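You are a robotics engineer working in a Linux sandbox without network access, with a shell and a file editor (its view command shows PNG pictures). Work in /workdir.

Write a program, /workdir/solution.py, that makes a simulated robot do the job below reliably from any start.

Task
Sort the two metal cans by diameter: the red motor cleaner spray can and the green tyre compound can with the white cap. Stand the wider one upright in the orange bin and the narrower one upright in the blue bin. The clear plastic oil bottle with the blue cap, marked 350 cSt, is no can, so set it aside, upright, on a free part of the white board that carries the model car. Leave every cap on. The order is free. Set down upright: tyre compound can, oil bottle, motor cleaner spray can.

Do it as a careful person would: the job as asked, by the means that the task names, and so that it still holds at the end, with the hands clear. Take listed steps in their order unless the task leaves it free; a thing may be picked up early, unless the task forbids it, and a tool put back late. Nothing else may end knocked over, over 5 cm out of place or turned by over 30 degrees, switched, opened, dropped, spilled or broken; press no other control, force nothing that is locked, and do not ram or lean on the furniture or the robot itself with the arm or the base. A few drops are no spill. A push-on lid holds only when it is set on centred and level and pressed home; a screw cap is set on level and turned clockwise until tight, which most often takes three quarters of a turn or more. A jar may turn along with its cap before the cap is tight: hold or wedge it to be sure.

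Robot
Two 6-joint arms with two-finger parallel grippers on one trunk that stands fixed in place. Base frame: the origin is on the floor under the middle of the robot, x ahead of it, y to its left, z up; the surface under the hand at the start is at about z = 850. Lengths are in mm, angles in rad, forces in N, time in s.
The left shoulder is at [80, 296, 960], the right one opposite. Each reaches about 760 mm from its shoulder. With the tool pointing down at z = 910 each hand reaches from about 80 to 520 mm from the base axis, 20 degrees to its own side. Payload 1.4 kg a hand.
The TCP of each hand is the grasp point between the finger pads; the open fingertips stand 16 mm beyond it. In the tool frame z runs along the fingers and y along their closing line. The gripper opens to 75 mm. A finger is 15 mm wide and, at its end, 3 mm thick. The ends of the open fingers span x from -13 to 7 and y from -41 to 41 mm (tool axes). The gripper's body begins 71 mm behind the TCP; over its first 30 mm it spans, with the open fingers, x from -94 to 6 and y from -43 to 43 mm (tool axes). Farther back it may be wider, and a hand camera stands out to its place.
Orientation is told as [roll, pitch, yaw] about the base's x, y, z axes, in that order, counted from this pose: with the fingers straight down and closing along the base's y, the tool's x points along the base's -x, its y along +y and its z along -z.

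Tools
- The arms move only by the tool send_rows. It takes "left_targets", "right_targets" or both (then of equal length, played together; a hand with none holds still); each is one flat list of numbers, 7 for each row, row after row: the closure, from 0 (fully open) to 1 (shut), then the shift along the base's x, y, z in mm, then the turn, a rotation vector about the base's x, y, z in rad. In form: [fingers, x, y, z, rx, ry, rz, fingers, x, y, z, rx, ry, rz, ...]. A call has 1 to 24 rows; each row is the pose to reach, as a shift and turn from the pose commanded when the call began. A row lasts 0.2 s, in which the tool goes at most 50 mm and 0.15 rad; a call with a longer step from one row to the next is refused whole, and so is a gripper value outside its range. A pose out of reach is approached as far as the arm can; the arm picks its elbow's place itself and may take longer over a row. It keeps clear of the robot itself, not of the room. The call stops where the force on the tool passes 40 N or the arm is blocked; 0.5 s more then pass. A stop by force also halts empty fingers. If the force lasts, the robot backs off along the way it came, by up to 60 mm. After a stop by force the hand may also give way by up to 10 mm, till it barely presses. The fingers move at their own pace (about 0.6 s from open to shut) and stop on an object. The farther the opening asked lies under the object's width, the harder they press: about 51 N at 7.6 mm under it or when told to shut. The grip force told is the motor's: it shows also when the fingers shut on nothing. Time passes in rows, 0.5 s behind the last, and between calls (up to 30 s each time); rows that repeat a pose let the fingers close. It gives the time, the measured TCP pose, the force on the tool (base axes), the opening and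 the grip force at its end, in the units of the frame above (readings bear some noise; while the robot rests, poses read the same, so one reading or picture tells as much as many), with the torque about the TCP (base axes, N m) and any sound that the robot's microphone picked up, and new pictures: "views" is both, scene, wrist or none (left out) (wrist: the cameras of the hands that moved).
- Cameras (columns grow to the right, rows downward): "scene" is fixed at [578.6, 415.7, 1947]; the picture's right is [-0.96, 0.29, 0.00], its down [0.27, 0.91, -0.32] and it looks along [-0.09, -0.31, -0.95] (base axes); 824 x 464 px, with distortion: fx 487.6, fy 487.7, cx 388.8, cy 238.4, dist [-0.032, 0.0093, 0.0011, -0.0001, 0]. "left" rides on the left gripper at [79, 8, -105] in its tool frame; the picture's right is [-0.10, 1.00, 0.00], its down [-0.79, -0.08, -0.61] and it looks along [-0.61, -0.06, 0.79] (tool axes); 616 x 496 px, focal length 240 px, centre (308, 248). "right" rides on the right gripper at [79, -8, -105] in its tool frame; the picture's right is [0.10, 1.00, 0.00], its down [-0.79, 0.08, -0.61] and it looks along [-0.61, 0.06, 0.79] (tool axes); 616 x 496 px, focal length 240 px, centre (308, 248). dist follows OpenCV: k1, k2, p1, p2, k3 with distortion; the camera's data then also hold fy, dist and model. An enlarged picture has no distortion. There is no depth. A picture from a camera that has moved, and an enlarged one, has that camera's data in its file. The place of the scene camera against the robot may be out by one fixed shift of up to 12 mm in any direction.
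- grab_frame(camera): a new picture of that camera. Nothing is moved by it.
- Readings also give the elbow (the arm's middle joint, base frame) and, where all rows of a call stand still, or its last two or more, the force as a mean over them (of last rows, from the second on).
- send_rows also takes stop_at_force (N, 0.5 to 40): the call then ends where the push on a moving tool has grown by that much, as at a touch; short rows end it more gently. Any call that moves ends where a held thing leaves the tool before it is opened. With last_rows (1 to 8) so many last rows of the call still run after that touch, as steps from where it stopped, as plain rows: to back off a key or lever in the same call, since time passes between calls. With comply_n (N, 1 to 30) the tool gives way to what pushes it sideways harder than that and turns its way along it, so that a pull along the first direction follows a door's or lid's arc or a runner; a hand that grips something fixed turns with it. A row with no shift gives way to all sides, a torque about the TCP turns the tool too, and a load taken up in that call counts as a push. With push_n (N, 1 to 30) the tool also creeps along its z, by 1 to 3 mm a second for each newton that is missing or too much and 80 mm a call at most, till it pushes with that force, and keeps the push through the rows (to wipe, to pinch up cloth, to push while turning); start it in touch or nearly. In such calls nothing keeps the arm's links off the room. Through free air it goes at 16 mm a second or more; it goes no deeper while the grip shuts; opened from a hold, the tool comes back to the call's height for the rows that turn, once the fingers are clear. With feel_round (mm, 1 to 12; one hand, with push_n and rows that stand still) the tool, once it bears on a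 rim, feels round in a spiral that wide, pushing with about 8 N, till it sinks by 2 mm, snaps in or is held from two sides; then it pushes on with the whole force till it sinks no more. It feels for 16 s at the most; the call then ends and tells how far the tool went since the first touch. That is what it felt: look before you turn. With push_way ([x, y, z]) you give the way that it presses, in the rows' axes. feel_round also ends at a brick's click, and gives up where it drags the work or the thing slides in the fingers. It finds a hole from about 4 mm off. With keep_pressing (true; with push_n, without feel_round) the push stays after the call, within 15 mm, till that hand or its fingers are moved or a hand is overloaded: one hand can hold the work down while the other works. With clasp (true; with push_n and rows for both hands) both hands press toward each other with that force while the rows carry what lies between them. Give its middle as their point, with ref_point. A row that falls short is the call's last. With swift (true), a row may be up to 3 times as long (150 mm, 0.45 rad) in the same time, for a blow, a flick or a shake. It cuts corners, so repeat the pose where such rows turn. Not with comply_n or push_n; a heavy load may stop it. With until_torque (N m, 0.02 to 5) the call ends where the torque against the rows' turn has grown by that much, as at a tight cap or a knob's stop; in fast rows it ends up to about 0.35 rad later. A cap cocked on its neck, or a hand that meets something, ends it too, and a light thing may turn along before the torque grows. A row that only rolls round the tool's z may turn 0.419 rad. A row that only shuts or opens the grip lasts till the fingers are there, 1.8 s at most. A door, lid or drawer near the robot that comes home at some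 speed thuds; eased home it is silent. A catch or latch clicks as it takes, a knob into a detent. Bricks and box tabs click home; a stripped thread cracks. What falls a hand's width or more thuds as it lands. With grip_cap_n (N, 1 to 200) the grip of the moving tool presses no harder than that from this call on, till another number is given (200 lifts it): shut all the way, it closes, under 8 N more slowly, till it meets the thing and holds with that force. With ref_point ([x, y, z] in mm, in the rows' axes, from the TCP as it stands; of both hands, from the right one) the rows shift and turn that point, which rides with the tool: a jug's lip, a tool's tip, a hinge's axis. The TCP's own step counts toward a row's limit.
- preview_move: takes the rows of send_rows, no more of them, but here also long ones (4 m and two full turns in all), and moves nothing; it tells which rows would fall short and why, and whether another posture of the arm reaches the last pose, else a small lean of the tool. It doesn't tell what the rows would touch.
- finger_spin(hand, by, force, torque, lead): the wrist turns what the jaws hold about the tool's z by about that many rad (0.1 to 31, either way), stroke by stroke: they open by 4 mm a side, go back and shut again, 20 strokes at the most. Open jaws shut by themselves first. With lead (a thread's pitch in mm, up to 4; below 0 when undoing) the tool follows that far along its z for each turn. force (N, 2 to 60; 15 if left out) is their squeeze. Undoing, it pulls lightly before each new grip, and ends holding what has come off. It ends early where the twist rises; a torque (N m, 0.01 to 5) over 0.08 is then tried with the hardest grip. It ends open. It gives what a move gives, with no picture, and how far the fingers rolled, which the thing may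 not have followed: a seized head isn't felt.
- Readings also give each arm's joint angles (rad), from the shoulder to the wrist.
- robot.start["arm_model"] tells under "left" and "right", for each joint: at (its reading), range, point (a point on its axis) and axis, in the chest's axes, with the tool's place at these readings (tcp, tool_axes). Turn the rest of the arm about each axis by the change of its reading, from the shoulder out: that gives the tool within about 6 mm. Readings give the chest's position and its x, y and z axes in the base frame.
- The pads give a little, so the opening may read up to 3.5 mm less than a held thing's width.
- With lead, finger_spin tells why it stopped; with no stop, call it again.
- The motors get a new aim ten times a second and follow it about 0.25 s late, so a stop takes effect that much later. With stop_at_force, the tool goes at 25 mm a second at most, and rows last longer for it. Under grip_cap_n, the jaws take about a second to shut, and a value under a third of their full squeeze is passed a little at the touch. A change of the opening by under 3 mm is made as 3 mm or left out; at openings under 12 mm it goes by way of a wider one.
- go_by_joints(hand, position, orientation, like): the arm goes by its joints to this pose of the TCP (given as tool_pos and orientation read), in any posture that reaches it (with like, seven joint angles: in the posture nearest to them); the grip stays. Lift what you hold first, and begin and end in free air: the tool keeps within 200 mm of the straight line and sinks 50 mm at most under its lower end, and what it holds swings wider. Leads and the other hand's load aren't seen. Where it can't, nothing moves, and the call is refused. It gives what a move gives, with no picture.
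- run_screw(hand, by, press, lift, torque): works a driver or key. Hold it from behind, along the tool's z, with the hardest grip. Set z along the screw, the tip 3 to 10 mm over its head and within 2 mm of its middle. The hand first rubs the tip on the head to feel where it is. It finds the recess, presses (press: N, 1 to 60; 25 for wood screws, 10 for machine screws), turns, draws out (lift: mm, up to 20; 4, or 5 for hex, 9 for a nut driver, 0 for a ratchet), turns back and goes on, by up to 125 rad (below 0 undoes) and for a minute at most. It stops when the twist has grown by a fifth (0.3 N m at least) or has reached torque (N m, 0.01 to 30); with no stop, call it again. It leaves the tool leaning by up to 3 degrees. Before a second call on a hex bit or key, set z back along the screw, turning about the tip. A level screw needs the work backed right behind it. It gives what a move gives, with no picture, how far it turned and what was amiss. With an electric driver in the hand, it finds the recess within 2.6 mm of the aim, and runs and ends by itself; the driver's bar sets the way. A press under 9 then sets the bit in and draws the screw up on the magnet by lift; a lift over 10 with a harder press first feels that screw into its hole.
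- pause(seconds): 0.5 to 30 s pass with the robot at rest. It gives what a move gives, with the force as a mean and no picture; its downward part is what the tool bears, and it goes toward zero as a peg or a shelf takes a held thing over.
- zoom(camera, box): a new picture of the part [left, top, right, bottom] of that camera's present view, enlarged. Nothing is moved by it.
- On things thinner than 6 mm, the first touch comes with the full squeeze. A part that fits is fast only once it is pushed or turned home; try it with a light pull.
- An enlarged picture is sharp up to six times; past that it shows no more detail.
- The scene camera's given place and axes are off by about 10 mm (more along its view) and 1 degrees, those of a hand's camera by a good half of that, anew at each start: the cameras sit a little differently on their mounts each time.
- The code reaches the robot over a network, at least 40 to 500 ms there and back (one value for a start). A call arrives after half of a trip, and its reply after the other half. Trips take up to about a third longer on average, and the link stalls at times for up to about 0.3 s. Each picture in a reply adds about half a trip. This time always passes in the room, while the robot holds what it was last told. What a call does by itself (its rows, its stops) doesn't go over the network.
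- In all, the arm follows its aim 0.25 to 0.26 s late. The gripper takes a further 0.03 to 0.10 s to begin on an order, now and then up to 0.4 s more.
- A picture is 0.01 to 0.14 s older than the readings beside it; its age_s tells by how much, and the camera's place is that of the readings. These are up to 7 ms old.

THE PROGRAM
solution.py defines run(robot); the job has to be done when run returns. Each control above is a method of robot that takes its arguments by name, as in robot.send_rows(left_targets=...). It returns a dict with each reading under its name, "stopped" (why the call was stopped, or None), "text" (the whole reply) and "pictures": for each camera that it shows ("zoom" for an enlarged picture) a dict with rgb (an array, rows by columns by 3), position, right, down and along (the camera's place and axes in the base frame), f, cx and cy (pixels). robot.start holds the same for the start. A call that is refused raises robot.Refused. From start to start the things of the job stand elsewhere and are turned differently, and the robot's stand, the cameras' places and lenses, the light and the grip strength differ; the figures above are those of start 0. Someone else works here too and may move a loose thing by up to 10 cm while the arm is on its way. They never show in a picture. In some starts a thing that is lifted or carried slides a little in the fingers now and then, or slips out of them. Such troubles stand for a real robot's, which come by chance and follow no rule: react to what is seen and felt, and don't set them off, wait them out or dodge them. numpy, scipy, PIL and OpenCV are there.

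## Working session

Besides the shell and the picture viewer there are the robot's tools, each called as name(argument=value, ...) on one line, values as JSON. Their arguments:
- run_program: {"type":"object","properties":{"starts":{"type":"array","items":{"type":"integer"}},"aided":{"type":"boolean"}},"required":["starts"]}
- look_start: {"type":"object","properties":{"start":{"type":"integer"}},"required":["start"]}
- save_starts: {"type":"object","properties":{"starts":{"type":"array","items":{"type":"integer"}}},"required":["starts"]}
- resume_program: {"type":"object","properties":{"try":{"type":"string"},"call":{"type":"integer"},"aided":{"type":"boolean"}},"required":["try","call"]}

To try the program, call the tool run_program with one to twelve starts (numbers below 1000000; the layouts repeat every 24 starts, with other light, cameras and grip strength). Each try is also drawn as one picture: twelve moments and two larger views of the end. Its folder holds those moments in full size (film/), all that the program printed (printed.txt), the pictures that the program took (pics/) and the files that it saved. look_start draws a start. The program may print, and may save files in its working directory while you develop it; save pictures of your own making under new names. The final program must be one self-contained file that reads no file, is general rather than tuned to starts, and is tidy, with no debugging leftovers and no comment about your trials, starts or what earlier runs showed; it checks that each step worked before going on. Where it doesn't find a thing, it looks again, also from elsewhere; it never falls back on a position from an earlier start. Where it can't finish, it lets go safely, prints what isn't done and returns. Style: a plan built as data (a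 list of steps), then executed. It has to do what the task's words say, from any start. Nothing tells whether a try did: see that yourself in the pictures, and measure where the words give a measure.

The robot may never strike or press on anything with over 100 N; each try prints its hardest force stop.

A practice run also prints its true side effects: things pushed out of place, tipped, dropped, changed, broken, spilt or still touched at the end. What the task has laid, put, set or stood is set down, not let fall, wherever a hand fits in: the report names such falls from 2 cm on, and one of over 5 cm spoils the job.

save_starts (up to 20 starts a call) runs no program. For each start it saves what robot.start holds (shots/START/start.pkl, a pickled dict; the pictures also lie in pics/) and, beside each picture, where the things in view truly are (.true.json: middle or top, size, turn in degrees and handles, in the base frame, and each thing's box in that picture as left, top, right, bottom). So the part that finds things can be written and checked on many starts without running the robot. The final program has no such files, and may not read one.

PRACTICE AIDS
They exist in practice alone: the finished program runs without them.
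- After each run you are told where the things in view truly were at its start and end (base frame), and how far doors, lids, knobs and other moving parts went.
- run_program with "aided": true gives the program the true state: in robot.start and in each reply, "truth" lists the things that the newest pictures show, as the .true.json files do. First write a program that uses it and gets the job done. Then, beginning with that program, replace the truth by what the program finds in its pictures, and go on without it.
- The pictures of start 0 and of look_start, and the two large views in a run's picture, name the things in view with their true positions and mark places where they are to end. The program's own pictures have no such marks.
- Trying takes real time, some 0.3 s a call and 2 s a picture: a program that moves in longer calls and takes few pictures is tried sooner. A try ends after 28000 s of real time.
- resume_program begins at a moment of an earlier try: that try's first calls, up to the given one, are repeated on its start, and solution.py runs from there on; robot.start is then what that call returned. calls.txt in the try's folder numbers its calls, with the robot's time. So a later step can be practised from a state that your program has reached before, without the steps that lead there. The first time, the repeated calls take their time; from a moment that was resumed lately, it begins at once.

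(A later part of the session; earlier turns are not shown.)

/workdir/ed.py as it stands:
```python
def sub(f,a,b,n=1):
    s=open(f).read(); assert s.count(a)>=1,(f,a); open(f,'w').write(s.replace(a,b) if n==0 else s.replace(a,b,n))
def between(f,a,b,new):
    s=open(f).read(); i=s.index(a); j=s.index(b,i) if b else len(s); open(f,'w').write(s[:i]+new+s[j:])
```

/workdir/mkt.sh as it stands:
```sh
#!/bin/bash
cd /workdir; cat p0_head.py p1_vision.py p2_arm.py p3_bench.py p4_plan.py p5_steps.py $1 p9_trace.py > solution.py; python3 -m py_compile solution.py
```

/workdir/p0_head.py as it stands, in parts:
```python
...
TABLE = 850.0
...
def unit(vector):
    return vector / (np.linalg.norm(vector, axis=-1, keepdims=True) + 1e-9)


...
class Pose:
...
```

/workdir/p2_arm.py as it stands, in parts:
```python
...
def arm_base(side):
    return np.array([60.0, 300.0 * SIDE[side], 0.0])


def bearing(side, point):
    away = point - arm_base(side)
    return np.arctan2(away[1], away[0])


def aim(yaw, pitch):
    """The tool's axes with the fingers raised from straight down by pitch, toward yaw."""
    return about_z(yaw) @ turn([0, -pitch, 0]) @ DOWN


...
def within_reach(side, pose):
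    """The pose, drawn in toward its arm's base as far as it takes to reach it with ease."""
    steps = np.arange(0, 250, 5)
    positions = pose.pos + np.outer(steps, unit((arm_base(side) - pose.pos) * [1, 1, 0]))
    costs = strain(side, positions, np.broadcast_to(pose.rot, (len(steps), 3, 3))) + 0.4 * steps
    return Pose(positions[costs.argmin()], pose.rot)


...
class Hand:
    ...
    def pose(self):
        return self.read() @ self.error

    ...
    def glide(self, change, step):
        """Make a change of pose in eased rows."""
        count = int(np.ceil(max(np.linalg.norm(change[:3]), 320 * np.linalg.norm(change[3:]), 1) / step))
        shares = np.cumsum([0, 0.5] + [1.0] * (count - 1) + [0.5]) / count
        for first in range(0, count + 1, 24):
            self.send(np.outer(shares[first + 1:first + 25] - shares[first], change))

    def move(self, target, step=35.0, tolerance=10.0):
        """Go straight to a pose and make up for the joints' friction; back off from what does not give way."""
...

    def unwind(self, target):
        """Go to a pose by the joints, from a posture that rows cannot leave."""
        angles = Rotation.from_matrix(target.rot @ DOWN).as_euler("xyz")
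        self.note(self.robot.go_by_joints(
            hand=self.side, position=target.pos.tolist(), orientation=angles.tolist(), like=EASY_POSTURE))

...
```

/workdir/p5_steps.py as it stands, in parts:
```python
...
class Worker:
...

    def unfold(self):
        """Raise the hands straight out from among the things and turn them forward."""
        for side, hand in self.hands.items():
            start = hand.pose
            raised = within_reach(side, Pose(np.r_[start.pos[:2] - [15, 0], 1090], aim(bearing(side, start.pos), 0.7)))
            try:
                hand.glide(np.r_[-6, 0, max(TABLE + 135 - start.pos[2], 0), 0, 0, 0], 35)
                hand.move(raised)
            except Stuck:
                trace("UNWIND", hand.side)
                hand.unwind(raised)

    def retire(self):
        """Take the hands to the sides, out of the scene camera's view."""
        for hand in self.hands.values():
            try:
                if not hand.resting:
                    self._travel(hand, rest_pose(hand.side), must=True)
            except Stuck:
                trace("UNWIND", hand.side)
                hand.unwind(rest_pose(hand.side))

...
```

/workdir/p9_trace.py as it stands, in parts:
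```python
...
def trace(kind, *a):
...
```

```bash
cd /workdir && for s in 274 370; do grep -v truth runs/044_start$s/trace.txt | head -34 | cut -c1-170 | sed '/step survey/,$d'; echo; done; grep -n -B16 -A3 SETBACK runs/044_start267/trace.txt | grep -v inspect | cut -c1-190
```

```text
step unfold
send l 0.8 [239.7 312.5 872.8] F [0.6, -0.3, -1.8] gap 74.9 0.0 
send l 1.7 [239.8 312.5 872.8] F [0.7, 0.5, -1.1] gap 74.9 0.0 
short 0 217.68 1.14 [  14.5    0.3 -217.2]
send l 2.5 [239.8 312.5 872.9] F [0.3, 0.0, -1.2] gap 74.9 0.0 
short 1 217.58 1.22 [  14.5    0.3 -217.1]
send l 3.3 [239.8 312.5 872.9] F [0.3, 0.5, -1.7] gap 74.9 0.0 
short 2 217.58 1.72 [  14.5    0.3 -217.1]
UNWIND left
send l 4.1 [241.2 312.4 874.5] F [0.4, -0.1, 0.5] gap 74.9 0.1 stopped (left hand): the arm was blocked (arm near the robot's body); the commanded pose is now the measure
SETBACK stopped (left hand): the arm was blocked (arm near the robot's body); the commanded pose is now the measured one
step unfold
send l 4.9 [240.7 312.8 874.3] F [0.3, 0.5, 0.4] gap 74.9 0.1 
send l 5.7 [240.7 312.8 874.3] F [0.3, -0.3, 0.2] gap 74.9 0.0 
short 0 216.19 -0.18 [  14.5    0.4 -215.7]
send l 6.5 [240.7 312.8 874.3] F [1.3, 0.0, -0.2] gap 74.9 0.1 
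short 1 216.19 0.29 [  14.5    0.4 -215.7]
send l 7.3 [240.7 312.8 874.3] F [1.7, 0.2, 0.5] gap 74.9 0.0 
short 2 216.19 -0.38 [  14.5    0.4 -215.7]
UNWIND left
send l 8.8 [ 227.4  312.8 1086.2] F [1.0, -1.8, -2.4] gap 74.9 0.1 
send r 10.2 [ 299.1 -313.   981.7] F [-0.9, 0.4, -2.9] gap 74.9 0.0 
send r 12.4 [ 288.5 -312.6 1092.7] F [1.2, 1.4, 2.6] gap 74.9 0.1 
step retire
route [ 170.  540. 1130.] 
send l 15.2 [ 169.   537.2 1130.8] F [0.3, -1.9, -1.9] gap 74.9 0.1 
route [ 170. -540. 1130.] 
send r 18.2 [ 171.6 -536.4 1129. ] F [-1.0, 0.7, -2.7] gap 74.9 0.0 
step calibrate
mount left [0.92 0.77] [ 7.4 -3.7 -6.5] [ 7.2 -4.4 -5.8]
mount right [0.92 0.88] [-0.3  9.  -2.4] [ 0.5  8.2 -1.9]

step unfold
send l 1.0 [239.7 312.6 872.6] F [1.7, 0.1, -2.7] gap 75.1 0.0 
send l 2.0 [239.7 312.4 872.6] F [0.9, -0.4, -1.0] gap 75.1 0.2 
short 0 217.86 1.06 [  14.2    0.2 -217.4]
send l 3.1 [239.8 312.4 872.6] F [1.4, 0.4, -2.1] gap 75.1 0.0 
short 1 217.87 2.19 [  14.3    0.2 -217.4]
send l 4.1 [239.8 312.4 872.7] F [1.2, -0.3, -2.0] gap 75.1 0.0 
short 2 217.77 2.07 [  14.3    0.2 -217.3]
UNWIND left
send l 5.2 [241.3 312.5 874.5] F [-0.6, -0.4, 0.5] gap 75.1 0.0 stopped (left hand): the arm was blocked (arm near the robot's body); the commanded pose is now the measur
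SETBACK stopped (left hand): the arm was blocked (arm near the robot's body); the commanded pose is now the measured one
step unfold
send l 6.3 [239.6 312.2 874.1] F [1.1, -0.2, 0.0] gap 75.1 0.1 
send l 7.4 [239.6 312.2 874.1] F [2.2, 0.2, -0.6] gap 75.1 0.0 
short 0 216.31 0.73 [  13.3   -0.3 -215.9]
send l 8.4 [239.6 312.2 874.1] F [1.0, 0.2, -1.1] gap 75.1 0.0 
short 1 216.31 1.16 [  13.3   -0.3 -215.9]
send l 9.5 [239.7 312.2 874.1] F [0.6, 0.2, -1.4] gap 75.1 0.0 
short 2 216.32 1.43 [  13.4   -0.3 -215.9]
UNWIND left
SETBACK it found no way there; nothing moved
step unfold
send l 10.9 [239.7 312.2 874.1] F [1.4, -0.2, -1.0] gap 75.1 0.0 
send l 11.9 [239.7 312.2 874.1] F [1.4, 0.0, -1.1] gap 75.1 0.0 
short 0 216.42 1.19 [  15.     0.  -215.9]
send l 13.0 [239.7 312.2 874.2] F [0.6, -0.5, -0.2] gap 75.1 0.0 
short 1 216.32 0.24 [  15.     0.  -215.8]
send l 14.0 [239.7 312.2 874.2] F [0.8, 0.6, -0.1] gap 75.1 0.1 
short 2 216.32 0.16 [  15.     0.  -215.8]
UNWIND left
send l 15.7 [ 225.2  312.  1087.3] F [0.1, 1.7, -3.5] gap 75.1 0.0 
send r 17.3 [ 297.5 -312.8  979.7] F [-0.7, -0.1, -2.5] gap 75.1 0.0 
send r 19.8 [ 290.6 -313.9 1094.1] F [0.3, 0.3, 0.3] gap 75.1 0.1 
step retire

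184-send r 194.2 [ 168.2 -539.7 1130.1] F [-0.2, 1.9, -4.4] gap 75.0 0.0 
185-step survey
192-cup [ 382.14 -176.86  850.  ] 0.75
193-spots [[645.0, -287.0], [645.0, -92.0], [636.0, -308.0], [666.0, -296.0]]
194-step confirm motor cleaner spray can
195-step approach oil bottle
196-move right pitch 0.7 grasp [ 368.4 -249.   894.1] swing 0.63 target [ 635.9 -308.5  867.3] cost 6.1 white board 880.0
197-route [ 309. -309.  993.] 
198-send r 205.1 [ 306.1 -311.8  996.1] F [-1.3, 0.1, -0.9] gap 63.0 0.2 
199-sight 33 oil bottle off 30 [  5.1 -35.3 -12.8] [-5.7 -1.  -0.1] score 0.79 err [-2.6  4.8 11.9] [-2.6  2.   3.2]
200:SETBACK the oil bottle is not where it was
201-step put_back
202-step withdraw
203-send r 207.7 [ 291.6 -327.1 1019.4] F [-0.9, 2.7, -1.9] gap 63.0 0.1 
```

```bash
cd /workdir && cat > /tmp/e1.py <<'EOF'
from ed import *
between("p5_steps.py", '''    def unfold(self):''', '''    def retire(self):''', '''    def unfold(self):
        """Raise the hands straight out from among the things and turn them forward."""
        for side, hand in self.hands.items():
            hand.rise(TABLE + 135)
            start = hand.pose
            raised = within_reach(side, Pose(np.r_[start.pos[:2] - [9, 0], 1090], aim(bearing(side, start.pos), 0.7)))
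            try:
                hand.move(raised)
            except Stuck:
                trace("UNWIND", hand.side)
                hand.unwind(raised)

''')
sub("p2_arm.py", '''    def unwind(self, target):''', '''    def rise(self, height):
        """Go straight up toward a height; where the robot's own body bars that, edge away from it."""
        outward = unit((self.pose.pos - arm_base(self.side)) * [1, 1, 0])
        for _ in range(5):
            self.glide(np.r_[-6, 0, max(height - self.pose.pos[2], 0), 0, 0, 0], 35)
            if self.pose.pos[2] > height - 65:
                break
            self.glide(np.r_[18 * outward, 0, 0, 0], 35)

    def unwind(self, target):''')
EOF
cat ed.py; PYTHONPATH=. python3 /tmp/e1.py && grep -n -A24 "def unfold" p5_steps.py && awk 'length>120' p[0-5]*.py
cat > p8_open.py <<'EOF'


def build_plan(bench):
    return []
EOF
./mkt.sh p8_open.py; cat mkt.sh
```

```text
def sub(f,a,b,n=1):
    s=open(f).read(); assert s.count(a)>=1,(f,a); open(f,'w').write(s.replace(a,b) if n==0 else s.replace(a,b,n))
def between(f,a,b,new):
    s=open(f).read(); i=s.index(a); j=s.index(b,i) if b else len(s); open(f,'w').write(s[:i]+new+s[j:])
99:    def unfold(self):
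100-        """Raise the hands straight out from among the things and turn them forward."""
101-        for side, hand in self.hands.items():
102-            hand.rise(TABLE + 135)
103-            start = hand.pose
104-            raised = within_reach(side, Pose(np.r_[start.pos[:2] - [9, 0], 1090], aim(bearing(side, start.pos), 0.7)))
105-            try:
106-                hand.move(raised)
107-            except Stuck:
108-                trace("UNWIND", hand.side)
109-                hand.unwind(raised)
110-
111-    def retire(self):
112-        """Take the hands to the sides, out of the scene camera's view."""
113-        for hand in self.hands.values():
114-            try:
115-                if not hand.resting:
116-                    self._travel(hand, rest_pose(hand.side), must=True)
117-            except Stuck:
118-                trace("UNWIND", hand.side)
119-                hand.unwind(rest_pose(hand.side))
120-
121-    def calibrate(self):
122-        for hand in self.hands.values():
123-            hand.calibrate()
#!/bin/bash
cd /workdir; cat p0_head.py p1_vision.py p2_arm.py p3_bench.py p4_plan.py p5_steps.py $1 p9_trace.py > solution.py; python3 -m py_compile solution.py
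```

run_program(starts=[274,370,778,146], aided=true)

```text
start 274: the program ran to its end; ended at 56 s after 51 calls; force stops 0; side effects: none; picture: runs/045_start274/film.png
truly, at the start (base frame, mm): tyre compound can middle [527.0, -280.0, 897.0], turned -90.0 degrees; parts bin middle [374.0, -362.0, 875.0], turned 52.0 degrees; damper oil bottle middle [516.0, -65.0, 905.0], turned -161.0 degrees; set-up board middle [808.0, -100.0, 860.0], turned -90.0 degrees; motor cleaner can middle [513.0, 63.0, 939.0], turned -112.0 degrees; parts bin middle [355.0, 181.0, 875.0], turned 63.0 degrees; dauber cap middle [526.0, -280.0, 907.0], turned -90.0 degrees; measuring cup middle [380.0, -80.0, 879.0], turned -90.0 degrees; oil bottle cap middle [516.0, -65.0, 955.0], turned -161.0 degrees; spur gear middle [660.0, -404.0, 859.0], turned -90.0 degrees; parts tray middle [660.0, -430.0, 863.0], turned -90.0 degrees; wheel hub middle [649.0, -146.0, 904.0], turned to 0.0 degrees (shut 0.0, open 360.0); spur gear middle [660.0, -454.0, 859.0], turned -90.0 degrees; rear axle middle [649.0, -108.0, 904.0], turned to 0.0 degrees (shut 0.0, open 360.0); pinion gear middle [671.0, -133.0, 907.0], turned to -0.0 degrees (shut 0.0, open 360.0); spray button middle [513.0, 63.0, 1037.0], slid to -0.0 (shut 0.0, open 3.0)
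truly, at the end (base frame, mm): tyre compound can middle [527.0, -280.0, 897.0], turned -90.0 degrees; parts bin middle [374.0, -362.0, 875.0], turned 52.0 degrees; damper oil bottle middle [516.0, -65.0, 905.0], turned -161.0 degrees; set-up board middle [808.0, -100.0, 860.0], turned -90.0 degrees; motor cleaner can middle [513.0, 63.0, 939.0], turned -112.0 degrees; parts bin middle [355.0, 181.0, 875.0], turned 63.0 degrees
truly, parts that move: wheel hub turns from 0 (shut) to 360 (open) degrees: 0 at the start, 0 to 0 on the way, 0 at the end; rear axle turns from 0 (shut) to 360 (open) degrees: 0 at the start, 0 to 0 on the way, 0 at the end; pinion gear turns from 0 (shut) to 360 (open) degrees: -0 at the start, -0 to -0 on the way, -0 at the end; spray button slides from 0 (shut) to 3 (open) mm: -0 at the start, -0 to -0 on the way, -0 at the end
NOT done: the tyre compound can does not stand in its place.
NOT done: the motor cleaner spray can does not stand in its place.
NOT done: the oil bottle does not stand in its place.

start 370: the program ran to its end; ended at 76 s after 51 calls; force stops 0; side effects: none; picture: runs/045_start370/film.png
truly, at the start (base frame, mm): tyre compound can middle [527.0, -280.0, 897.0], turned -90.0 degrees; parts bin middle [369.0, -373.0, 875.0], turned 44.0 degrees; damper oil bottle middle [516.0, -65.0, 905.0], turned -161.0 degrees; set-up board middle [808.0, -100.0, 860.0], turned -90.0 degrees; motor cleaner can middle [513.0, 63.0, 939.0], turned -112.0 degrees; parts bin middle [355.0, 181.0, 875.0], turned 63.0 degrees; dauber cap middle [526.0, -280.0, 907.0], turned -90.0 degrees; measuring cup middle [380.0, -80.0, 879.0], turned -90.0 degrees; oil bottle cap middle [516.0, -65.0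, 955.0], turned -161.0 degrees; spur gear middle [660.0, -404.0, 859.0], turned -90.0 degrees; parts tray middle [660.0, -430.0, 863.0], turned -90.0 degrees; wheel hub middle [649.0, -146.0, 904.0], turned to 0.0 degrees (shut 0.0, open 360.0); spur gear middle [660.0, -454.0, 859.0], turned -90.0 degrees; rear axle middle [649.0, -108.0, 904.0], turned to 0.0 degrees (shut 0.0, open 360.0); spray button middle [513.0, 63.0, 1037.0], slid to -0.0 (shut 0.0, open 3.0); battery pack middle [650.0, 320.0, 862.0], turned -83.0 degrees
truly, at the end (base frame, mm): tyre compound can middle [527.0, -280.0, 897.0], turned -90.0 degrees; parts bin middle [369.0, -373.0, 875.0], turned 44.0 degrees; damper oil bottle middle [516.0, -65.0, 905.0], turned -161.0 degrees; set-up board middle [808.0, -100.0, 860.0], turned -90.0 degrees; motor cleaner can middle [513.0, 63.0, 939.0], turned -112.0 degrees; parts bin middle [355.0, 181.0, 875.0], turned 63.0 degrees
truly, parts that move: wheel hub turns from 0 (shut) to 360 (open) degrees: 0 at the start, 0 to 0 on the way, 0 at the end; rear axle turns from 0 (shut) to 360 (open) degrees: 0 at the start, 0 to 0 on the way, 0 at the end; spray button slides from 0 (shut) to 3 (open) mm: -0 at the start, -0 to -0 on the way, -0 at the end
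NOT done: the tyre compound can does not stand in its place.
NOT done: the motor cleaner spray can does not stand in its place.
NOT done: the oil bottle does not stand in its place.

start 778: the program ran to its end; ended at 58 s after 51 calls; force stops 0; side effects: none; picture: runs/045_start778/film.png
truly, at the start (base frame, mm): tyre compound can middle [527.0, -280.0, 897.0], turned -90.0 degrees; parts bin middle [374.0, -364.0, 875.0], turned 53.0 degrees; damper oil bottle middle [516.0, -65.0, 905.0], turned -161.0 degrees; set-up board middle [808.0, -100.0, 860.0], turned -90.0 degrees; motor cleaner can middle [513.0, 63.0, 939.0], turned -112.0 degrees; parts bin middle [355.0, 181.0, 875.0], turned 63.0 degrees; dauber cap middle [526.0, -280.0, 907.0], turned -90.0 degrees; measuring cup middle [380.0, -80.0, 879.0], turned -90.0 degrees; oil bottle cap middle [516.0, -65.0, 955.0], turned -161.0 degrees; spur gear middle [660.0, -404.0, 859.0], turned -90.0 degrees; parts tray middle [660.0, -430.0, 863.0], turned -90.0 degrees; wheel hub middle [649.0, -146.0, 904.0], turned to 0.0 degrees (shut 0.0, open 360.0); spur gear middle [660.0, -454.0, 859.0], turned -90.0 degrees; rear axle middle [649.0, -108.0, 904.0], turned to 0.0 degrees (shut 0.0, open 360.0); pinion gear middle [671.0, -133.0, 907.0], turned to -0.0 degrees (shut 0.0, open 360.0); spray button middle [513.0, 63.0, 1037.0], slid to -0.0 (shut 0.0, open 3.0)
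truly, at the end (base frame, mm): tyre compound can middle [527.0, -280.0, 897.0], turned -90.0 degrees; parts bin middle [374.0, -364.0, 875.0], turned 53.0 degrees; damper oil bottle middle [516.0, -65.0, 905.0], turned -161.0 degrees; set-up board middle [808.0, -100.0, 860.0], turned -90.0 degrees; motor cleaner can middle [513.0, 63.0, 939.0], turned -112.0 degrees; parts bin middle [355.0, 181.0, 875.0], turned 63.0 degrees
truly, parts that move: wheel hub turns from 0 (shut) to 360 (open) degrees: 0 at the start, 0 to 0 on the way, 0 at the end; rear axle turns from 0 (shut) to 360 (open) degrees: 0 at the start, 0 to 0 on the way, 0 at the end; pinion gear turns from 0 (shut) to 360 (open) degrees: -0 at the start, -0 to -0 on the way, -0 at the end; spray button slides from 0 (shut) to 3 (open) mm: -0 at the start, -0 to -0 on the way, -0 at the end
NOT done: the tyre compound can does not stand in its place.
NOT done: the motor cleaner spray can does not stand in its place.
NOT done: the oil bottle does not stand in its place.

start 146: the program ran to its end; ended at 54 s after 47 calls; force stops 0; side effects: none; picture: runs/045_start146/film.png
truly, at the start (base frame, mm): tyre compound can middle [527.0, -80.0, 897.0], turned -90.0 degrees; parts bin middle [345.0, -77.0, 875.0], turned 155.0 degrees; damper oil bottle middle [527.0, 60.0, 905.0], turned 129.0 degrees; set-up board middle [808.0, 100.0, 860.0], turned -90.0 degrees; motor cleaner can middle [516.0, 145.0, 939.0], turned 8.0 degrees; parts bin middle [350.0, 278.0, 875.0], turned 164.0 degrees; measuring cup middle [380.0, 120.0, 879.0], turned -90.0 degrees; spray button middle [516.0, 145.0, 1037.0], slid to -0.0 (shut 0.0, open 3.0); cleaning swab middle [715.0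, 352.0, 855.0], turned -22.0 degrees; oil bottle cap middle [527.0, 60.0, 955.0], turned 129.0 degrees; dauber cap middle [526.0, -80.0, 907.0], turned -90.0 degrees; rear axle middle [649.0, 92.0, 904.0], turned to 0.0 degrees (shut 0.0, open 360.0); battery pack middle [650.0, 520.0, 862.0], turned -83.0 degrees; spur gear middle [660.0, -254.0, 859.0], turned -90.0 degrees; dusting brush middle [638.0, -394.0, 858.0], turned -20.0 degrees; parts tray middle [660.0, -230.0, 863.0], turned -90.0 degrees
truly, at the end (base frame, mm): tyre compound can middle [527.0, -80.0, 897.0], turned -90.0 degrees; parts bin middle [345.0, -77.0, 875.0], turned 155.0 degrees; damper oil bottle middle [527.0, 60.0, 905.0], turned 129.0 degrees; set-up board middle [808.0, 100.0, 860.0], turned -90.0 degrees; motor cleaner can middle [516.0, 145.0, 939.0], turned 8.0 degrees; parts bin middle [350.0, 278.0, 875.0], turned 164.0 degrees
truly, parts that move: spray button slides from 0 (shut) to 3 (open) mm: -0 at the start, -0 to -0 on the way, -0 at the end; rear axle turns from 0 (shut) to 360 (open) degrees: 0 at the start, 0 to 0 on the way, 0 at the end
NOT done: the tyre compound can does not stand in its place.
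NOT done: the motor cleaner spray can does not stand in its place.
NOT done: the oil bottle does not stand in its place.
```

```bash
cd /workdir && ls && cat mkfinal.sh && head -60 runs/045_start274/trace.txt
```

```text
R_base.pkl
R_var.pkl
__pycache__
base.py
cands.pkl
corr.pkl
data.py
dev.py
ds.py
ed.py
ends.py
final_v1.py
final_v2.py
keep.py
kin.py
loads.pkl
loads2.pkl
loads3.pkl
lst.py
margins.py
misses.py
mk.sh
mkds.py
mkfinal.sh
mkt.sh
mont.py
moved.py
nudges.py
old1
ov1.py
p0_head.py
p1_vision.py
p2_arm.py
p3_bench.py
p4_plan.py
p5_steps.py
p8_blind.py
p8_hook.py
p8_move.py
p8_open.py
p9_trace.py
pics
probe.pkl
probe_touch.py
runs
shots
slips.py
solution.py
start0
story.py
summ.py
t1.py
t10.py
t11.py
t12.py
t13.py
t14.py
t15.py
t16.py
t17.out
t17.py
t18.py
t19.py
t2.py
t20.py
t21.py
t22.py
t23.py
t24.py
t25.py
t26.py
t27.py
t28.py
t29.py
t3.py
t30.py
t31.py
t32.py
t33.py
t34.py
t35.py
t36.py
t37.py
t38.py
t39.py
t4.py
t40.py
t41.py
t42.py
t43.py
t44.py
t45.py
t5.py
t6.py
t7.py
t8.py
t9.py
tilt.py
truecam.pkl
v
zooms.pkl
#!/bin/bash
cd /workdir; cat p0_head.py p1_vision.py p2_arm.py p3_bench.py p4_plan.py p5_steps.py | grep -v '^\s*trace(' | python3 -c "import sys; print(sys.stdin.read().rstrip())" > solution.py; python3 -m py_compile solution.py
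step unfold
truth ('tyre comp', [527.0, -280.0, 897.0], -90.0, 4) ('bin-362', [374.0, -362.0, 875.0], 52.0, 0) ('damper oi', [516.0, -65.0, 905.0], -161.0, 0) ('set-up bo', [808.0, -100.0, 860.0], -90.0, 0) ('motor cle', [513.0, 63.0, 939.0], -112.0, 0) ('bin181', [355.0, 181.0, 875.0], 63.0, 0) ('measuring', [380.0, -80.0, 879.0], -90.0, 0)
send l 0.8 [239.8 312.7 872.9] F [1.0, -0.8, -2.9] gap 74.9 0.0 
send l 1.8 [254.5 313.1 870.7] F [-2.9, -1.0, -1.8] gap 74.9 0.0 
send l 2.7 [256.6 313.1 882. ] F [-0.4, -1.2, -2.8] gap 74.9 0.1 
send l 3.7 [272.2 314.4 882.1] F [-1.3, -1.3, -2.0] gap 74.9 0.2 
send l 5.1 [268.4 315.3 984.2] F [-0.2, 0.6, -2.6] gap 74.9 0.3 
send l 6.9 [ 260.4  313.9 1091.7] F [-1.5, 1.6, -4.4] gap 74.9 0.0 
send r 8.3 [ 297.8 -312.5  980.8] F [0.6, -0.2, -2.2] gap 74.9 0.0 
send r 10.5 [ 289.8 -312.1 1093.8] F [0.1, 1.3, 2.9] gap 74.9 0.0 
step retire
route [ 170.  540. 1130.] 
send l 13.3 [ 170.2  537.7 1130. ] F [0.0, -2.6, -4.4] gap 74.9 0.1 
route [ 170. -540. 1130.] 
send r 16.1 [ 170.4 -535.7 1127.4] F [0.7, 3.5, -6.2] gap 74.9 0.0 
step calibrate
mount left [0.92 0.77] [ 7.  -3.6 -6.4] [ 7.2 -4.4 -5.8]
mount right [0.92 0.88] [-0.1  9.5 -2.9] [ 0.5  8.2 -1.9]
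step survey
plate 0.58 [  1.6  -20.26  13.8 ]
inspect white board [811.89 -95.96 849.78] [0. 0. 1.] 0.75
inspect white board [871.57 -96.22 849.88] [0. 0. 1.] 0.55
inspect white board [737.78 -95.78 849.91] [0. 0. 1.] 0.54
inspect tyre compound can [ 528.11 -273.8   850.1 ] [-0.02 -0.02  1.  ] 0.74
inspect tyre compound can [682.84 552.32 850.01] [-0.    0.01  1.  ] 0.25
inspect tyre compound can [709.39 498.73 849.98] [ 0.01 -0.03  1.  ] 0.15
inspect tyre compound can [637.7  566.88 849.98] [-0. -0.  1.] 0.19
inspect motor cleaner spray can [516.13  67.9  850.03] [-0.   -0.01  1.  ] 0.71
inspect motor cleaner spray can [516.18  67.83 850.03] [-0.   -0.01  1.  ] 0.71
inspect motor cleaner spray can [ 349.83 -327.08  850.  ] [0. 0. 1.] 0.18
inspect motor cleaner spray can [ 304.67 -315.35  850.  ] [0.   0.01 1.  ] 0.17
inspect oil bottle [518.43 -61.08 850.13] [0. 0. 1.] 0.68
inspect oil bottle [676.29 540.55 850.  ] [-0.  0.  1.] 0.31
inspect oil bottle [652.47 540.56 850.01] [-0.  0.  1.] 0.27
inspect oil bottle [518.39 -60.95 850.11] [ 0. -0.  1.] 0.68
inspect orange bin [358.75 185.86 850.12] [-0. -0.  1.] 0.75
inspect orange bin [377.77 176.2  849.93] [-0. -0.  1.] 0.54
inspect orange bin [354.7  188.1  849.86] [-0. -0.  1.] 0.7
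inspect blue bin [ 376.45 -357.15  849.44] [ 0. -0.  1.] 0.87
inspect blue bin [ 385.87 -364.59  849.73] [0. 0. 1.] 0.56
inspect blue bin [ 366.77 -349.55  849.75] [0. 0. 1.] 0.53
cup [383.65 -76.44 850.  ] 0.71
cup [ 494.14 -104.92  850.  ] 0.35
cup [440.44 113.91 850.  ] 0.18
cup [483.76  35.96 850.  ] 0.29
spots [[645.0, -200.0], [642.0, -176.0], [642.0, 7.0], [663.0, -185.0]]
```

```bash
cd /workdir && ./mkfinal.sh; python3 /tmp/unused.py; awk 'length>120' solution.py; grep -n trace solution.py; wc -l solution.py; sed -n 1,420p solution.py
```

```text
global unused run
1577 solution.py
"""Sort two cans into bins by diameter and stand an oil bottle on the set-up board.

The scene camera maps the bench; each grasp and each set-down is then guided by the camera of
the hand that does it. Lengths are in mm, angles in rad, poses in the robot's base frame.
"""
from dataclasses import dataclass, field
from itertools import permutations, product

import cv2
import numpy as np
from scipy import ndimage
from scipy.spatial.distance import cdist
from scipy.spatial.transform import Rotation

TABLE = 850.0
UP = np.array([0.0, 0.0, 1.0])
DOWN = np.diag([-1.0, 1.0, -1.0])
SIDE = {"left": 1, "right": -1}


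def turn(vector):
    return Rotation.from_rotvec(vector).as_matrix()


def turn_between(start, end):
    return Rotation.from_matrix(end @ start.T).as_rotvec()


def about_z(angle):
    return turn(np.multiply.outer(angle, UP))


def unit(vector):
    return vector / (np.linalg.norm(vector, axis=-1, keepdims=True) + 1e-9)


def tipping(start, end):
    """The shortest turn that takes one direction to another."""
    axis = np.cross(start, end)
    return turn(unit(axis) * np.arctan2(np.linalg.norm(axis), start @ end))


def angle_between(first, second):
    return np.arccos(np.clip(unit(first) @ unit(second), -1, 1))


@dataclass
class Pose:
    pos: np.ndarray
    rot: np.ndarray = field(default_factory=lambda: np.eye(3))

    def __matmul__(self, other):
        return Pose(self.pos + self.rot @ other.pos, self.rot @ other.rot)

    def inverse(self):
        return Pose(-self.rot.T @ self.pos, self.rot.T)

    def apply(self, points):
        return self.pos + np.asarray(points) @ self.rot.T

    def shifted(self, shift):
        return Pose(self.pos + shift, self.rot)

    @property
    def axis(self):
        return self.rot[:, 2]


# ---------------------------------------------------------------- pictures and edge models

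LIGHT, RED, ORANGE, BLUE, GREEN, YELLOW, HAZE, CHANGED = range(8)
CONTRAST = np.array([0.17, 0.12, 0.11, 0.12, 0.05, 0.1, 0.025])
WEAK_FIT, GOOD_FIT, SURE_FIT = 0.22, 0.34, 0.47
SIDE_SLANT = 0.45


class View:
    """A picture as white-balanced colour channels, with its camera.

    HAZE is the slight darkening that clear plastic brings to a light surface.
    """

    def __init__(self, picture, correction=None):
        self.data = picture
        axes = np.column_stack([picture[name] for name in ("right", "down", "along")])
        self.camera = Pose(np.array(picture["position"], float), axes)
        if correction is not None:
            self.camera = correction @ self.camera
        rgb = cv2.GaussianBlur(picture["rgb"].astype(np.float32), (0, 0), 0.7)
        grey = rgb.mean(2) / np.percentile(rgb.mean(2), 85)
        pixels = rgb[::4, ::4].reshape(-1, 3)
        plain = pixels[(pixels.min(1) > 50) & (pixels.max(1) < 248) & (np.ptp(pixels, axis=1) < 0.3 * pixels.max(1))]
        if len(plain) > 50:
            cast = np.median(plain / plain.sum(1, keepdims=True), axis=0)
            rgb = np.minimum(rgb * (cast.max() / cast), 255)
        r, g, b = np.moveaxis(rgb / np.percentile(rgb.mean(2), 85), 2, 0)
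        bare = cv2.erode(np.minimum(np.minimum(r, g), b), np.ones((5, 5))) > 0.6
        ground = cv2.blur(grey * bare, (31, 31)) / (cv2.blur(bare * 1.0, (31, 31)) + 1e-3)
        self.channels = np.maximum(0, np.stack([
            (r + g + b) / 3, r - g - np.clip(3 * (g - b), 0, g), np.minimum(r - g, 2 * (g - b)), b - r,
            np.minimum(g - r, 2 * (g - b) + 0.1), np.minimum(r, g) - b, 1 + bare * (ground - grey), 0 * r,
        ])).astype(np.float32)
        self.size = np.array(rgb.shape[1::-1])

    def compare(self, earlier):
        """Mark what differs from an earlier picture of the same camera."""
        self.channels[CHANGED] = np.abs(self.channels[:HAZE] - earlier.channels[:HAZE]).max(0) > 0.14

    def project(self, points):
        points = np.asarray(points)
        offsets = (points - self.camera.pos.astype(points.dtype)).reshape(-1, 3)
        x, y, depth = self.camera.rot.T.astype(points.dtype) @ offsets.T
        depth = np.maximum(depth, 1.0)
        x, y = x / depth, y / depth
        if "dist" in self.data:
            k1, k2, p1, p2, k3 = map(float, self.data["dist"])
            rr = np.minimum(x * x + y * y, 2.0)
            scale = 1 + rr * (k1 + rr * (k2 + rr * k3))
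            x, y = (x * scale + 2 * p1 * x * y + p2 * (rr + 2 * x * x),
                    y * scale + 2 * p2 * x * y + p1 * (rr + 2 * y * y))
        fx, fy, cx, cy = (float(self.data.get(key, self.data["f"])) for key in ("f", "fy", "cx", "cy"))
        return np.stack([fx * x + cx - 0.5, fy * y + cy - 0.5], -1).reshape(*points.shape[:-1], 2)

    def contains(self, pixels):
        x, y = pixels[..., 0], pixels[..., 1]
        return (x > 2) & (y > 2) & (x < self.size[0] - 3) & (y < self.size[1] - 3)

    def sample(self, channel, pixels):
        """The values of one channel, or of a channel for each point, at rows of pixels."""
        width, height = map(int, self.size)
        x = np.clip(pixels[..., 0], 0, width - 1).astype(np.float32)
        y = (np.clip(pixels[..., 1], 0, height - 1) + channel * height).astype(np.float32)
        return cv2.remap(self.channels.reshape(-1, width), x, y, cv2.INTER_LINEAR, borderMode=cv2.BORDER_REPLICATE)

    def tint(self, channel, points, extent):
        """How much of a colour shows within an extent of each point."""
        size = 1 + int(2 * extent * self.pixels_per_mm(np.array([450.0, 0.0, TABLE])))
        x, y = np.clip(self.project(points), 0, self.size - 1).astype(int).T
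        return cv2.blur(self.channels[channel], (size, size))[y, x]

    def pixels_per_mm(self, point):
        return self.data["f"] / np.linalg.norm(point - self.camera.pos)


def vectors(x, y, z):
    return np.stack(np.broadcast_arrays(x, y, z), -1).astype(np.float32)


class Round:
    """A body of revolution, standing on its origin, described by the edges that it shows.

    shoulder: the height from which on it narrows
    sides: (z0, z1, radius, channel), stretches of the outline that have this colour inside
    bands: (z, radius, channel, sign), rings where the colour begins (+1) or ends (-1) going up
    discs: (z, radius, channel, sign, slant), circles with more (+1) or less (-1) of the colour
    inside, which show while the view slants from the axis by less than this
    band_slant: the slant from which on the bands show
    cap: (z, radius, channel), a plain top of this colour
    """

    def __init__(self, radius, height, shoulder, sides, bands, discs, band_slant=0.3, cap=None):
        self.radius, self.height, self.shoulder, self.cap = radius, height, shoulder, cap
        rows = []
        for z0, z1, r, channel in sides:
            rows += [(z, r, 0, s, -1, 0, SIDE_SLANT, np.pi, channel)
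                     for z in np.linspace(z0, z1, 3 + int((z1 - z0) / 8)) for s in (-1, 1)]
        for z, r, channel, sign in bands:
            rows += [(z, r, 0, s, 0, sign, band_slant, np.pi, channel) for s in np.linspace(-0.75, 0.75, 13)]
        for z, r, channel, sign, slant in discs:
            rows += [(z, r, a, 0, -sign, 0, 0, slant, channel) for a in np.linspace(0, 6, 23)]
        self.rows = np.array(rows, np.float32)
        self.channel = self.rows[:, -1].astype(int)

    def cap_evidence(self, view, pose):
        """Seen from above: 1 where its cap is an even patch that stands out all round, -1 where it is not."""
        if not self.cap or angle_between(pose.axis, view.camera.pos - pose.pos) > SIDE_SLANT:
            return 0.0
        z, radius, channel = self.cap
        radii = np.r_[np.linspace(0.1, 0.8, 8) * radius, radius + np.arange(1, 11)]
        r, angle = np.meshgrid(radii, np.linspace(0, 6, 23))
        values = view.sample(channel, view.project(pose.apply(vectors(r * np.cos(angle), r * np.sin(angle), z))))
        low, high = np.percentile(values[:, :8], [10, 90])
        evenness = low / (high + CONTRAST[channel] / 4)
        set_off = np.mean(values[:, 8:].min(1) < 0.75 * low)
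        return np.interp(min(evenness, set_off - 0.1), [0.45, 0.7], [-1, 1])

    def wall(self, eye):
        """Rows of twelve points on the side of its wall that faces the eye."""
        angle, z = np.meshgrid(np.arctan2(eye[1], eye[0]) + np.linspace(-0.8, 0.8, 12), np.arange(4, self.shoulder, 2))
        return vectors(self.radius * np.cos(angle), self.radius * np.sin(angle), z)

    def seen_end_on(self, pose, eye):
        """Whether the eye is so near its axis that its lean cannot be told."""
        return np.sin(angle_between(pose.axis, eye - pose.apply(self.height / 2 * UP))) < np.sin(SIDE_SLANT)

    def edges(self, eyes, pick=slice(None)):
        """Points, directions toward more colour, tangents and visibility, seen from each eye."""
        z, r, fixed, share, outward, upward, least, most, _ = self.rows[pick].T
        away = np.hypot(eyes[:, :1], eyes[:, 1:2]) + 1e-3
        angle = np.arctan2(eyes[:, 1:2], eyes[:, :1]) + fixed + share * np.arccos(np.minimum(r / away, 1))
        cos, sin = np.cos(angle), np.sin(angle)
        side, slant = np.abs(share) == 1, np.arctan2(away, eyes[:, 2:] - z)
        upward = upward * np.maximum(1, 0.5 * (least < 0.3) / np.maximum(slant, 0.08))
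        return (vectors(r * cos, r * sin, z), vectors(outward * cos, outward * sin, upward),
                vectors(-sin * ~side, cos * ~side, side), (slant >= least) & (slant < most))


class Box:
    """A box standing on its origin, described by level edges on its four sides.

    lines: (z, inset, facing, slope, channel, sign); an edge shows where its side faces the camera
    (facing 1), faces away (-1) or either (0), seen at this slope from the vertical or more,
    with more (+1) or less (-1) of the colour inside
    disc: (x, y, z, radius), a light circle on its top
    """

    def __init__(self, size, height, lines, spacing, disc=None):
        self.half, self.height = np.array(size) / 2, height
        self.radius = np.hypot(*self.half)
        rows = []
        for z, inset, facing, slope, channel, sign in lines:
            half = self.half - inset
            for a, b in ((1, 0), (-1, 0), (0, 1), (0, -1)):
                reach = half[abs(a)] - 8
                rows += [(a * half[0] + abs(b) * t, b * half[1] + abs(a) * t, z, a, b, facing, slope, sign, channel)
                         for t in np.linspace(-reach, reach, int(2 * reach / spacing))]
        if disc:
            x, y, z, r = disc
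            rows += [(x + r * np.cos(t), y + r * np.sin(t), z, np.cos(t), np.sin(t), 0, 0, 1, LIGHT)
                     for t in np.linspace(-1.9, 1.9, 50)]
        self.rows = np.array(rows, np.float32)
        self.channel = self.rows[:, -1].astype(int)

    def edges(self, eyes, pick=slice(None)):
        x, y, z, a, b, facing, slope, sign, _ = self.rows[pick].T
        dx, dy, dz = eyes[:, :1] - x, eyes[:, 1:2] - y, eyes[:, 2:] - z
        seen = facing * (dx * a + dy * b) >= slope * dz
        rise = (self.height - z) / np.maximum(dz, 1)
        through_top = (np.abs(x + rise * dx) < self.half[0] - 4) & (np.abs(y + rise * dy) < self.half[1] - 4)
        seen &= (facing >= 0) | (z == self.height) | through_top
        x, a, b = (np.broadcast_to(part, seen.shape) for part in (x, a, b))
        return vectors(x, y, z), vectors(-a * sign, -b * sign, 0), vectors(-b, a, 0), seen


def parts_bin(colour):
    return Box((95, 150), 50, spacing=7, lines=[
        (50, 0, -1, 0, colour, 1), (0, 1, 1, 0, colour, 1), (50, 0, 1, 0.35, LIGHT, 1), (3, 4, -1, 0.35, LIGHT, 1)])


class Fingers:
    """The outline of the open fingers near their tips, in the tool frame: dark on a lighter ground."""

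    LINES = (((-6.5, 36.9, 10.0), (-40.5, 38.9, -27.0), -1),
             ((7.5, 40.0, 13.0), (7.5, 42.9, -3.0), 1),
             ((7.5, 44.0, -11.0), (7.5, 56.5, -41.0), 1))

    def __init__(self):
        rows = []
        for s in (-1, 1):
            for start, end, outward in self.LINES:
                start, end = np.array(start) * [1, s, 1], np.array(end) * [1, s, 1]
                rows += [(point, (0, s * outward, 0), unit(end - start)) for point in np.linspace(start, end, 10)]
        self.rows = np.array(rows, np.float32)
        self.channel = np.full(len(rows), LIGHT)

    def edges(self, eyes, pick=slice(None)):
        rows = np.broadcast_to(self.rows[pick], (len(eyes),) + self.rows[pick].shape)
        return rows[:, :, 0], rows[:, :, 1], rows[:, :, 2], np.ones(rows.shape[:2], bool)


def placed_edges(view, shape, positions, rotations, hidden=None, pick=slice(None)):
    """A shape's edges at many poses, in the base frame, and which of them the picture shows."""
    eyes = np.einsum("kji,kj->ki", rotations, view.camera.pos - positions).astype(np.float32)
    *local, seen = shape.edges(eyes, pick)
    turns = np.ascontiguousarray(rotations.transpose(0, 2, 1), np.float32)
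    points, inward, tangents = (part @ turns for part in local)
    points = points + positions[:, None].astype(np.float32)
    seen = seen & view.contains(view.project(points))
    if hidden is not None:
        seen &= ~hidden(points)
    return points, inward, tangents, seen


def match(view, shape, positions, rotations, width, hidden=None, pick=slice(None)):
    """How well each pose agrees with the picture, up to 1, by the contrast across its edges."""
    channel = shape.channel[pick]
    doubt = len(channel) * min(0.08, 9 / len(shape.channel))
    scores = []
    for i in range(0, len(positions), 500):
        points, inward, _, seen = placed_edges(view, shape, positions[i:i + 500], rotations[i:i + 500], hidden, pick)
        inside, outside = (view.sample(channel, view.project(points + s * float(width) * inward)) for s in (1, -1))
        agreement = np.tanh((inside - outside) / CONTRAST[channel]) * seen
        scores.append(agreement.sum(1) / (seen.sum(1) + doubt))
    return np.concatenate(scores)


def rate(view, shape, pose, width, hidden=None):
    return match(view, shape, pose.pos[None], pose.rot[None], width, hidden)[0]


def patterns(view, wall, positions, rotations):
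    """What is printed on a wall at each pose: the steps in brightness up four strips of it, as a unit vector."""
    turns = rotations.transpose(0, 2, 1).astype(np.float32)
    points = wall.reshape(-1, 3) @ turns + positions[:, None].astype(np.float32)
    light = np.log(view.sample(LIGHT, view.project(points)) + 0.1).reshape(len(points), -1, 4, 3).mean(3)
    return unit(np.tanh(2 * (light[:, 2:] - light[:, :-2])).reshape(len(points), -1))


def search(view, shape, points, rotations, width, count=1, hidden=None, height=0.0):
    """The best few poses, well apart, out of every point combined with every rotation.

    The points are those of the shape's axis at the given height.
    """
    if not len(points):
        return []
    rotations = np.reshape(rotations, (-1, 3, 3))
    points, rotations = np.repeat(points, len(rotations), 0), np.tile(rotations, (len(points), 1, 1))
    positions = points - height * rotations[:, :, 2]
    if len(positions) > 4000:
        rough = match(view, shape, positions, rotations, width, hidden, slice(None, None, 4))
        keep = np.argsort(-rough)[:2500]
        positions, rotations = positions[keep], rotations[keep]
    scores = match(view, shape, positions, rotations, width, hidden)
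    found = []
    while len(found) < count and np.isfinite(scores.max()):
        best = scores.argmax()
        found.append(Pose(positions[best], rotations[best]))
        scores[np.linalg.norm(positions - positions[best], axis=1) < 30] = -np.inf
    return found


def fit(view, shape, pose, slack, hidden=None, prior=None, pivot=None, reaches=(8, 6, 4, 3, 2, 1.5), axes=np.eye(3)):
    """Refine a pose by drawing its edges onto those of the picture; gives the pose and its score.

    slack: how far the pose may be from the prior, as shifts along the axes and turns about them at the pivot
    """
    prior = prior or pose
    anchor = np.zeros(3) if pivot is None else prior.inverse().apply(pivot)
    springs = np.kron(np.eye(2), axes) / np.maximum(slack, 1e-4)[:, None]
    stiffness = springs.T @ springs
    for reach in reaches:
        points, inward, tangents, seen = (
            part[0] for part in placed_edges(view, shape, pose.pos[None], pose.rot[None], hidden))
        points, inward, tangents = (part[seen].astype(float) for part in (points, inward, tangents))
        channel = shape.channel[seen]
        if len(points) < 8:
            return pose, 0.0
        pixels = view.project(points)
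        normals = unit(view.project(points + tangents) - pixels)[:, ::-1] * [1, -1]
        normals *= np.sign(((view.project(points + inward) - pixels) * normals).sum(1))[:, None]
        span = max(2.0, reach * view.pixels_per_mm(points.mean(0)))
        steps = np.linspace(-span, span, 41)
        lines = pixels[:, None] + steps[:, None] * normals[:, None]
        rise = (view.sample(channel[:, None], lines + 1.2 * normals[:, None])
                - view.sample(channel[:, None], lines - 1.2 * normals[:, None]))
        best = (rise * (1 - 0.4 * (steps / span) ** 2)).argmax(1)
        strength = np.clip(rise[np.arange(len(best)), best] / (0.6 * CONTRAST[channel]), 0, 1) ** 2
        strength *= (best > 0) & (best < len(steps) - 1)
        centre = pose.apply(anchor)
        by_shift = np.stack([((view.project(points + e) - pixels) * normals).sum(1) for e in np.eye(3)], 1)
        jacobian = np.hstack([by_shift, np.cross(points - centre, by_shift)])
        offset = np.r_[centre - prior.apply(anchor), turn_between(prior.rot, pose.rot)]
        change = np.zeros(6)
        for tolerance in (span, span / 2, span / 4, span / 4):
            weights = strength / (1 + ((steps[best] - jacobian @ change) / max(tolerance, 0.7)) ** 2) ** 2 / 2
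            change = np.linalg.solve((jacobian.T * weights) @ jacobian + stiffness,
                                     (jacobian.T * weights) @ steps[best] - stiffness @ offset)
        rot = turn(change[3:]) @ pose.rot
        pose = Pose(centre + change[:3] - rot @ anchor, rot)
    return pose, rate(view, shape, pose, max(2.0, 2 / view.pixels_per_mm(pose.pos)), hidden)


def grid(low, high, step):
    """Points between two corners, at most one step apart."""
    axes = [np.linspace(a, b, 1 + int(np.ceil((b - a) / step))) for a, b in zip(low, high)]
    return np.stack(np.meshgrid(*axes), -1).reshape(-1, 3)


SPRAY_CAN = Round(33, 193, 160, sides=[(8, 62, 32.4, RED), (114, 149, 32.4, RED)],
                  bands=[(4.2, 32.4, RED, 1), (66.8, 32.4, RED, -1), (110, 32.4, RED, 1), (154.2, 32.4, RED, -1)],
                  discs=[(159, 30, LIGHT, -1, 0.45), (177, 16.5, LIGHT, 1, 0.42)], band_slant=0.09)
TYRE_CAN = Round(26, 94, 71, sides=[(13, 46, 25.8, GREEN), (56, 65, 25.8, GREEN)],
                 bands=[(7.2, 25.8, LIGHT, 1), (9.8, 25.8, YELLOW, -1), (49.5, 25.8, YELLOW, 1),
                        (52.5, 25.8, LIGHT, -1), (68.3, 25.8, LIGHT, 1), (68.3, 25.8, GREEN, -1)],
                 discs=[(93, 17.5, LIGHT, 1, 0.7), (71, 24, LIGHT, -1, 0.33)], cap=(93, 17.5, LIGHT))
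OIL_BOTTLE = Round(18.5, 113, 81, sides=[(60.5, 68.5, 18, BLUE), (99, 110, 12.7, BLUE)],
                   bands=[(15, 18, YELLOW, -1), (58.6, 18, BLUE, 1), (70.5, 18, BLUE, -1), (97, 12.7, BLUE, 1)],
                   discs=[(112.6, 12.7, BLUE, 1, 0.7)], cap=(112.6, 12.7, BLUE))
CLEAR_CUP = Round(24, 58, 58, sides=[], bands=[], discs=[(58, 23.5, HAZE, 1, 0.8)])
ORANGE_BIN, BLUE_BIN = parts_bin(ORANGE), parts_bin(BLUE)
BOARD = Box((419, 295), 17, spacing=10, lines=[(17, 0, 0, 0, LIGHT, 1), (3, 0, 1, 0.55, LIGHT, -1)])
CHEST_PLATE = Box((238, 853), 40, spacing=18, disc=(-86.6, 0, 44, 43.2),
                  lines=[(40, 0, -1, 0, LIGHT, -1), (40, 0, 1, 0, LIGHT, 1)])
CHEST_PLATE_POSE = Pose(np.array([49.3, 0.0, 834.0]))
FINGERS = Fingers()


# ---------------------------------------------------------------- reach and clearance

OPEN, PALM, FINGER_EDGE, FINGER_END = 75.0, 71.0, 7.0, 16.0
UPPER_ARM, FOREARM, FOREARM_BEND, WRIST_LINK = 264.0, 252.3, 0.24, 74.0
WRIST, CAMERA = np.array([-43.5, 0.0, -166.6]), np.array([85.0, 0.0, -113.0])
BODY_HEIGHTS, BODY_FRONT = (960, 1020, 1100), (155, 115, 20)
SHOULDER_OUT, SHOULDER_HEIGHT = 20.0, 960.0
EASY_POSTURE = [0.0, 0.0, 0.0, 1.8, 0.9, 1.57, 0.0]
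WANTED_CLEARANCE = 25.0
TALL = TABLE + 90
BLOCKED = 1000.0


class Setback(Exception):
    """A step did not work; the bench has to be looked at afresh."""


class Stuck(Setback):
    """The arm cannot go on from its present posture."""


def arm_base(side):
    return np.array([60.0, 300.0 * SIDE[side], 0.0])
```

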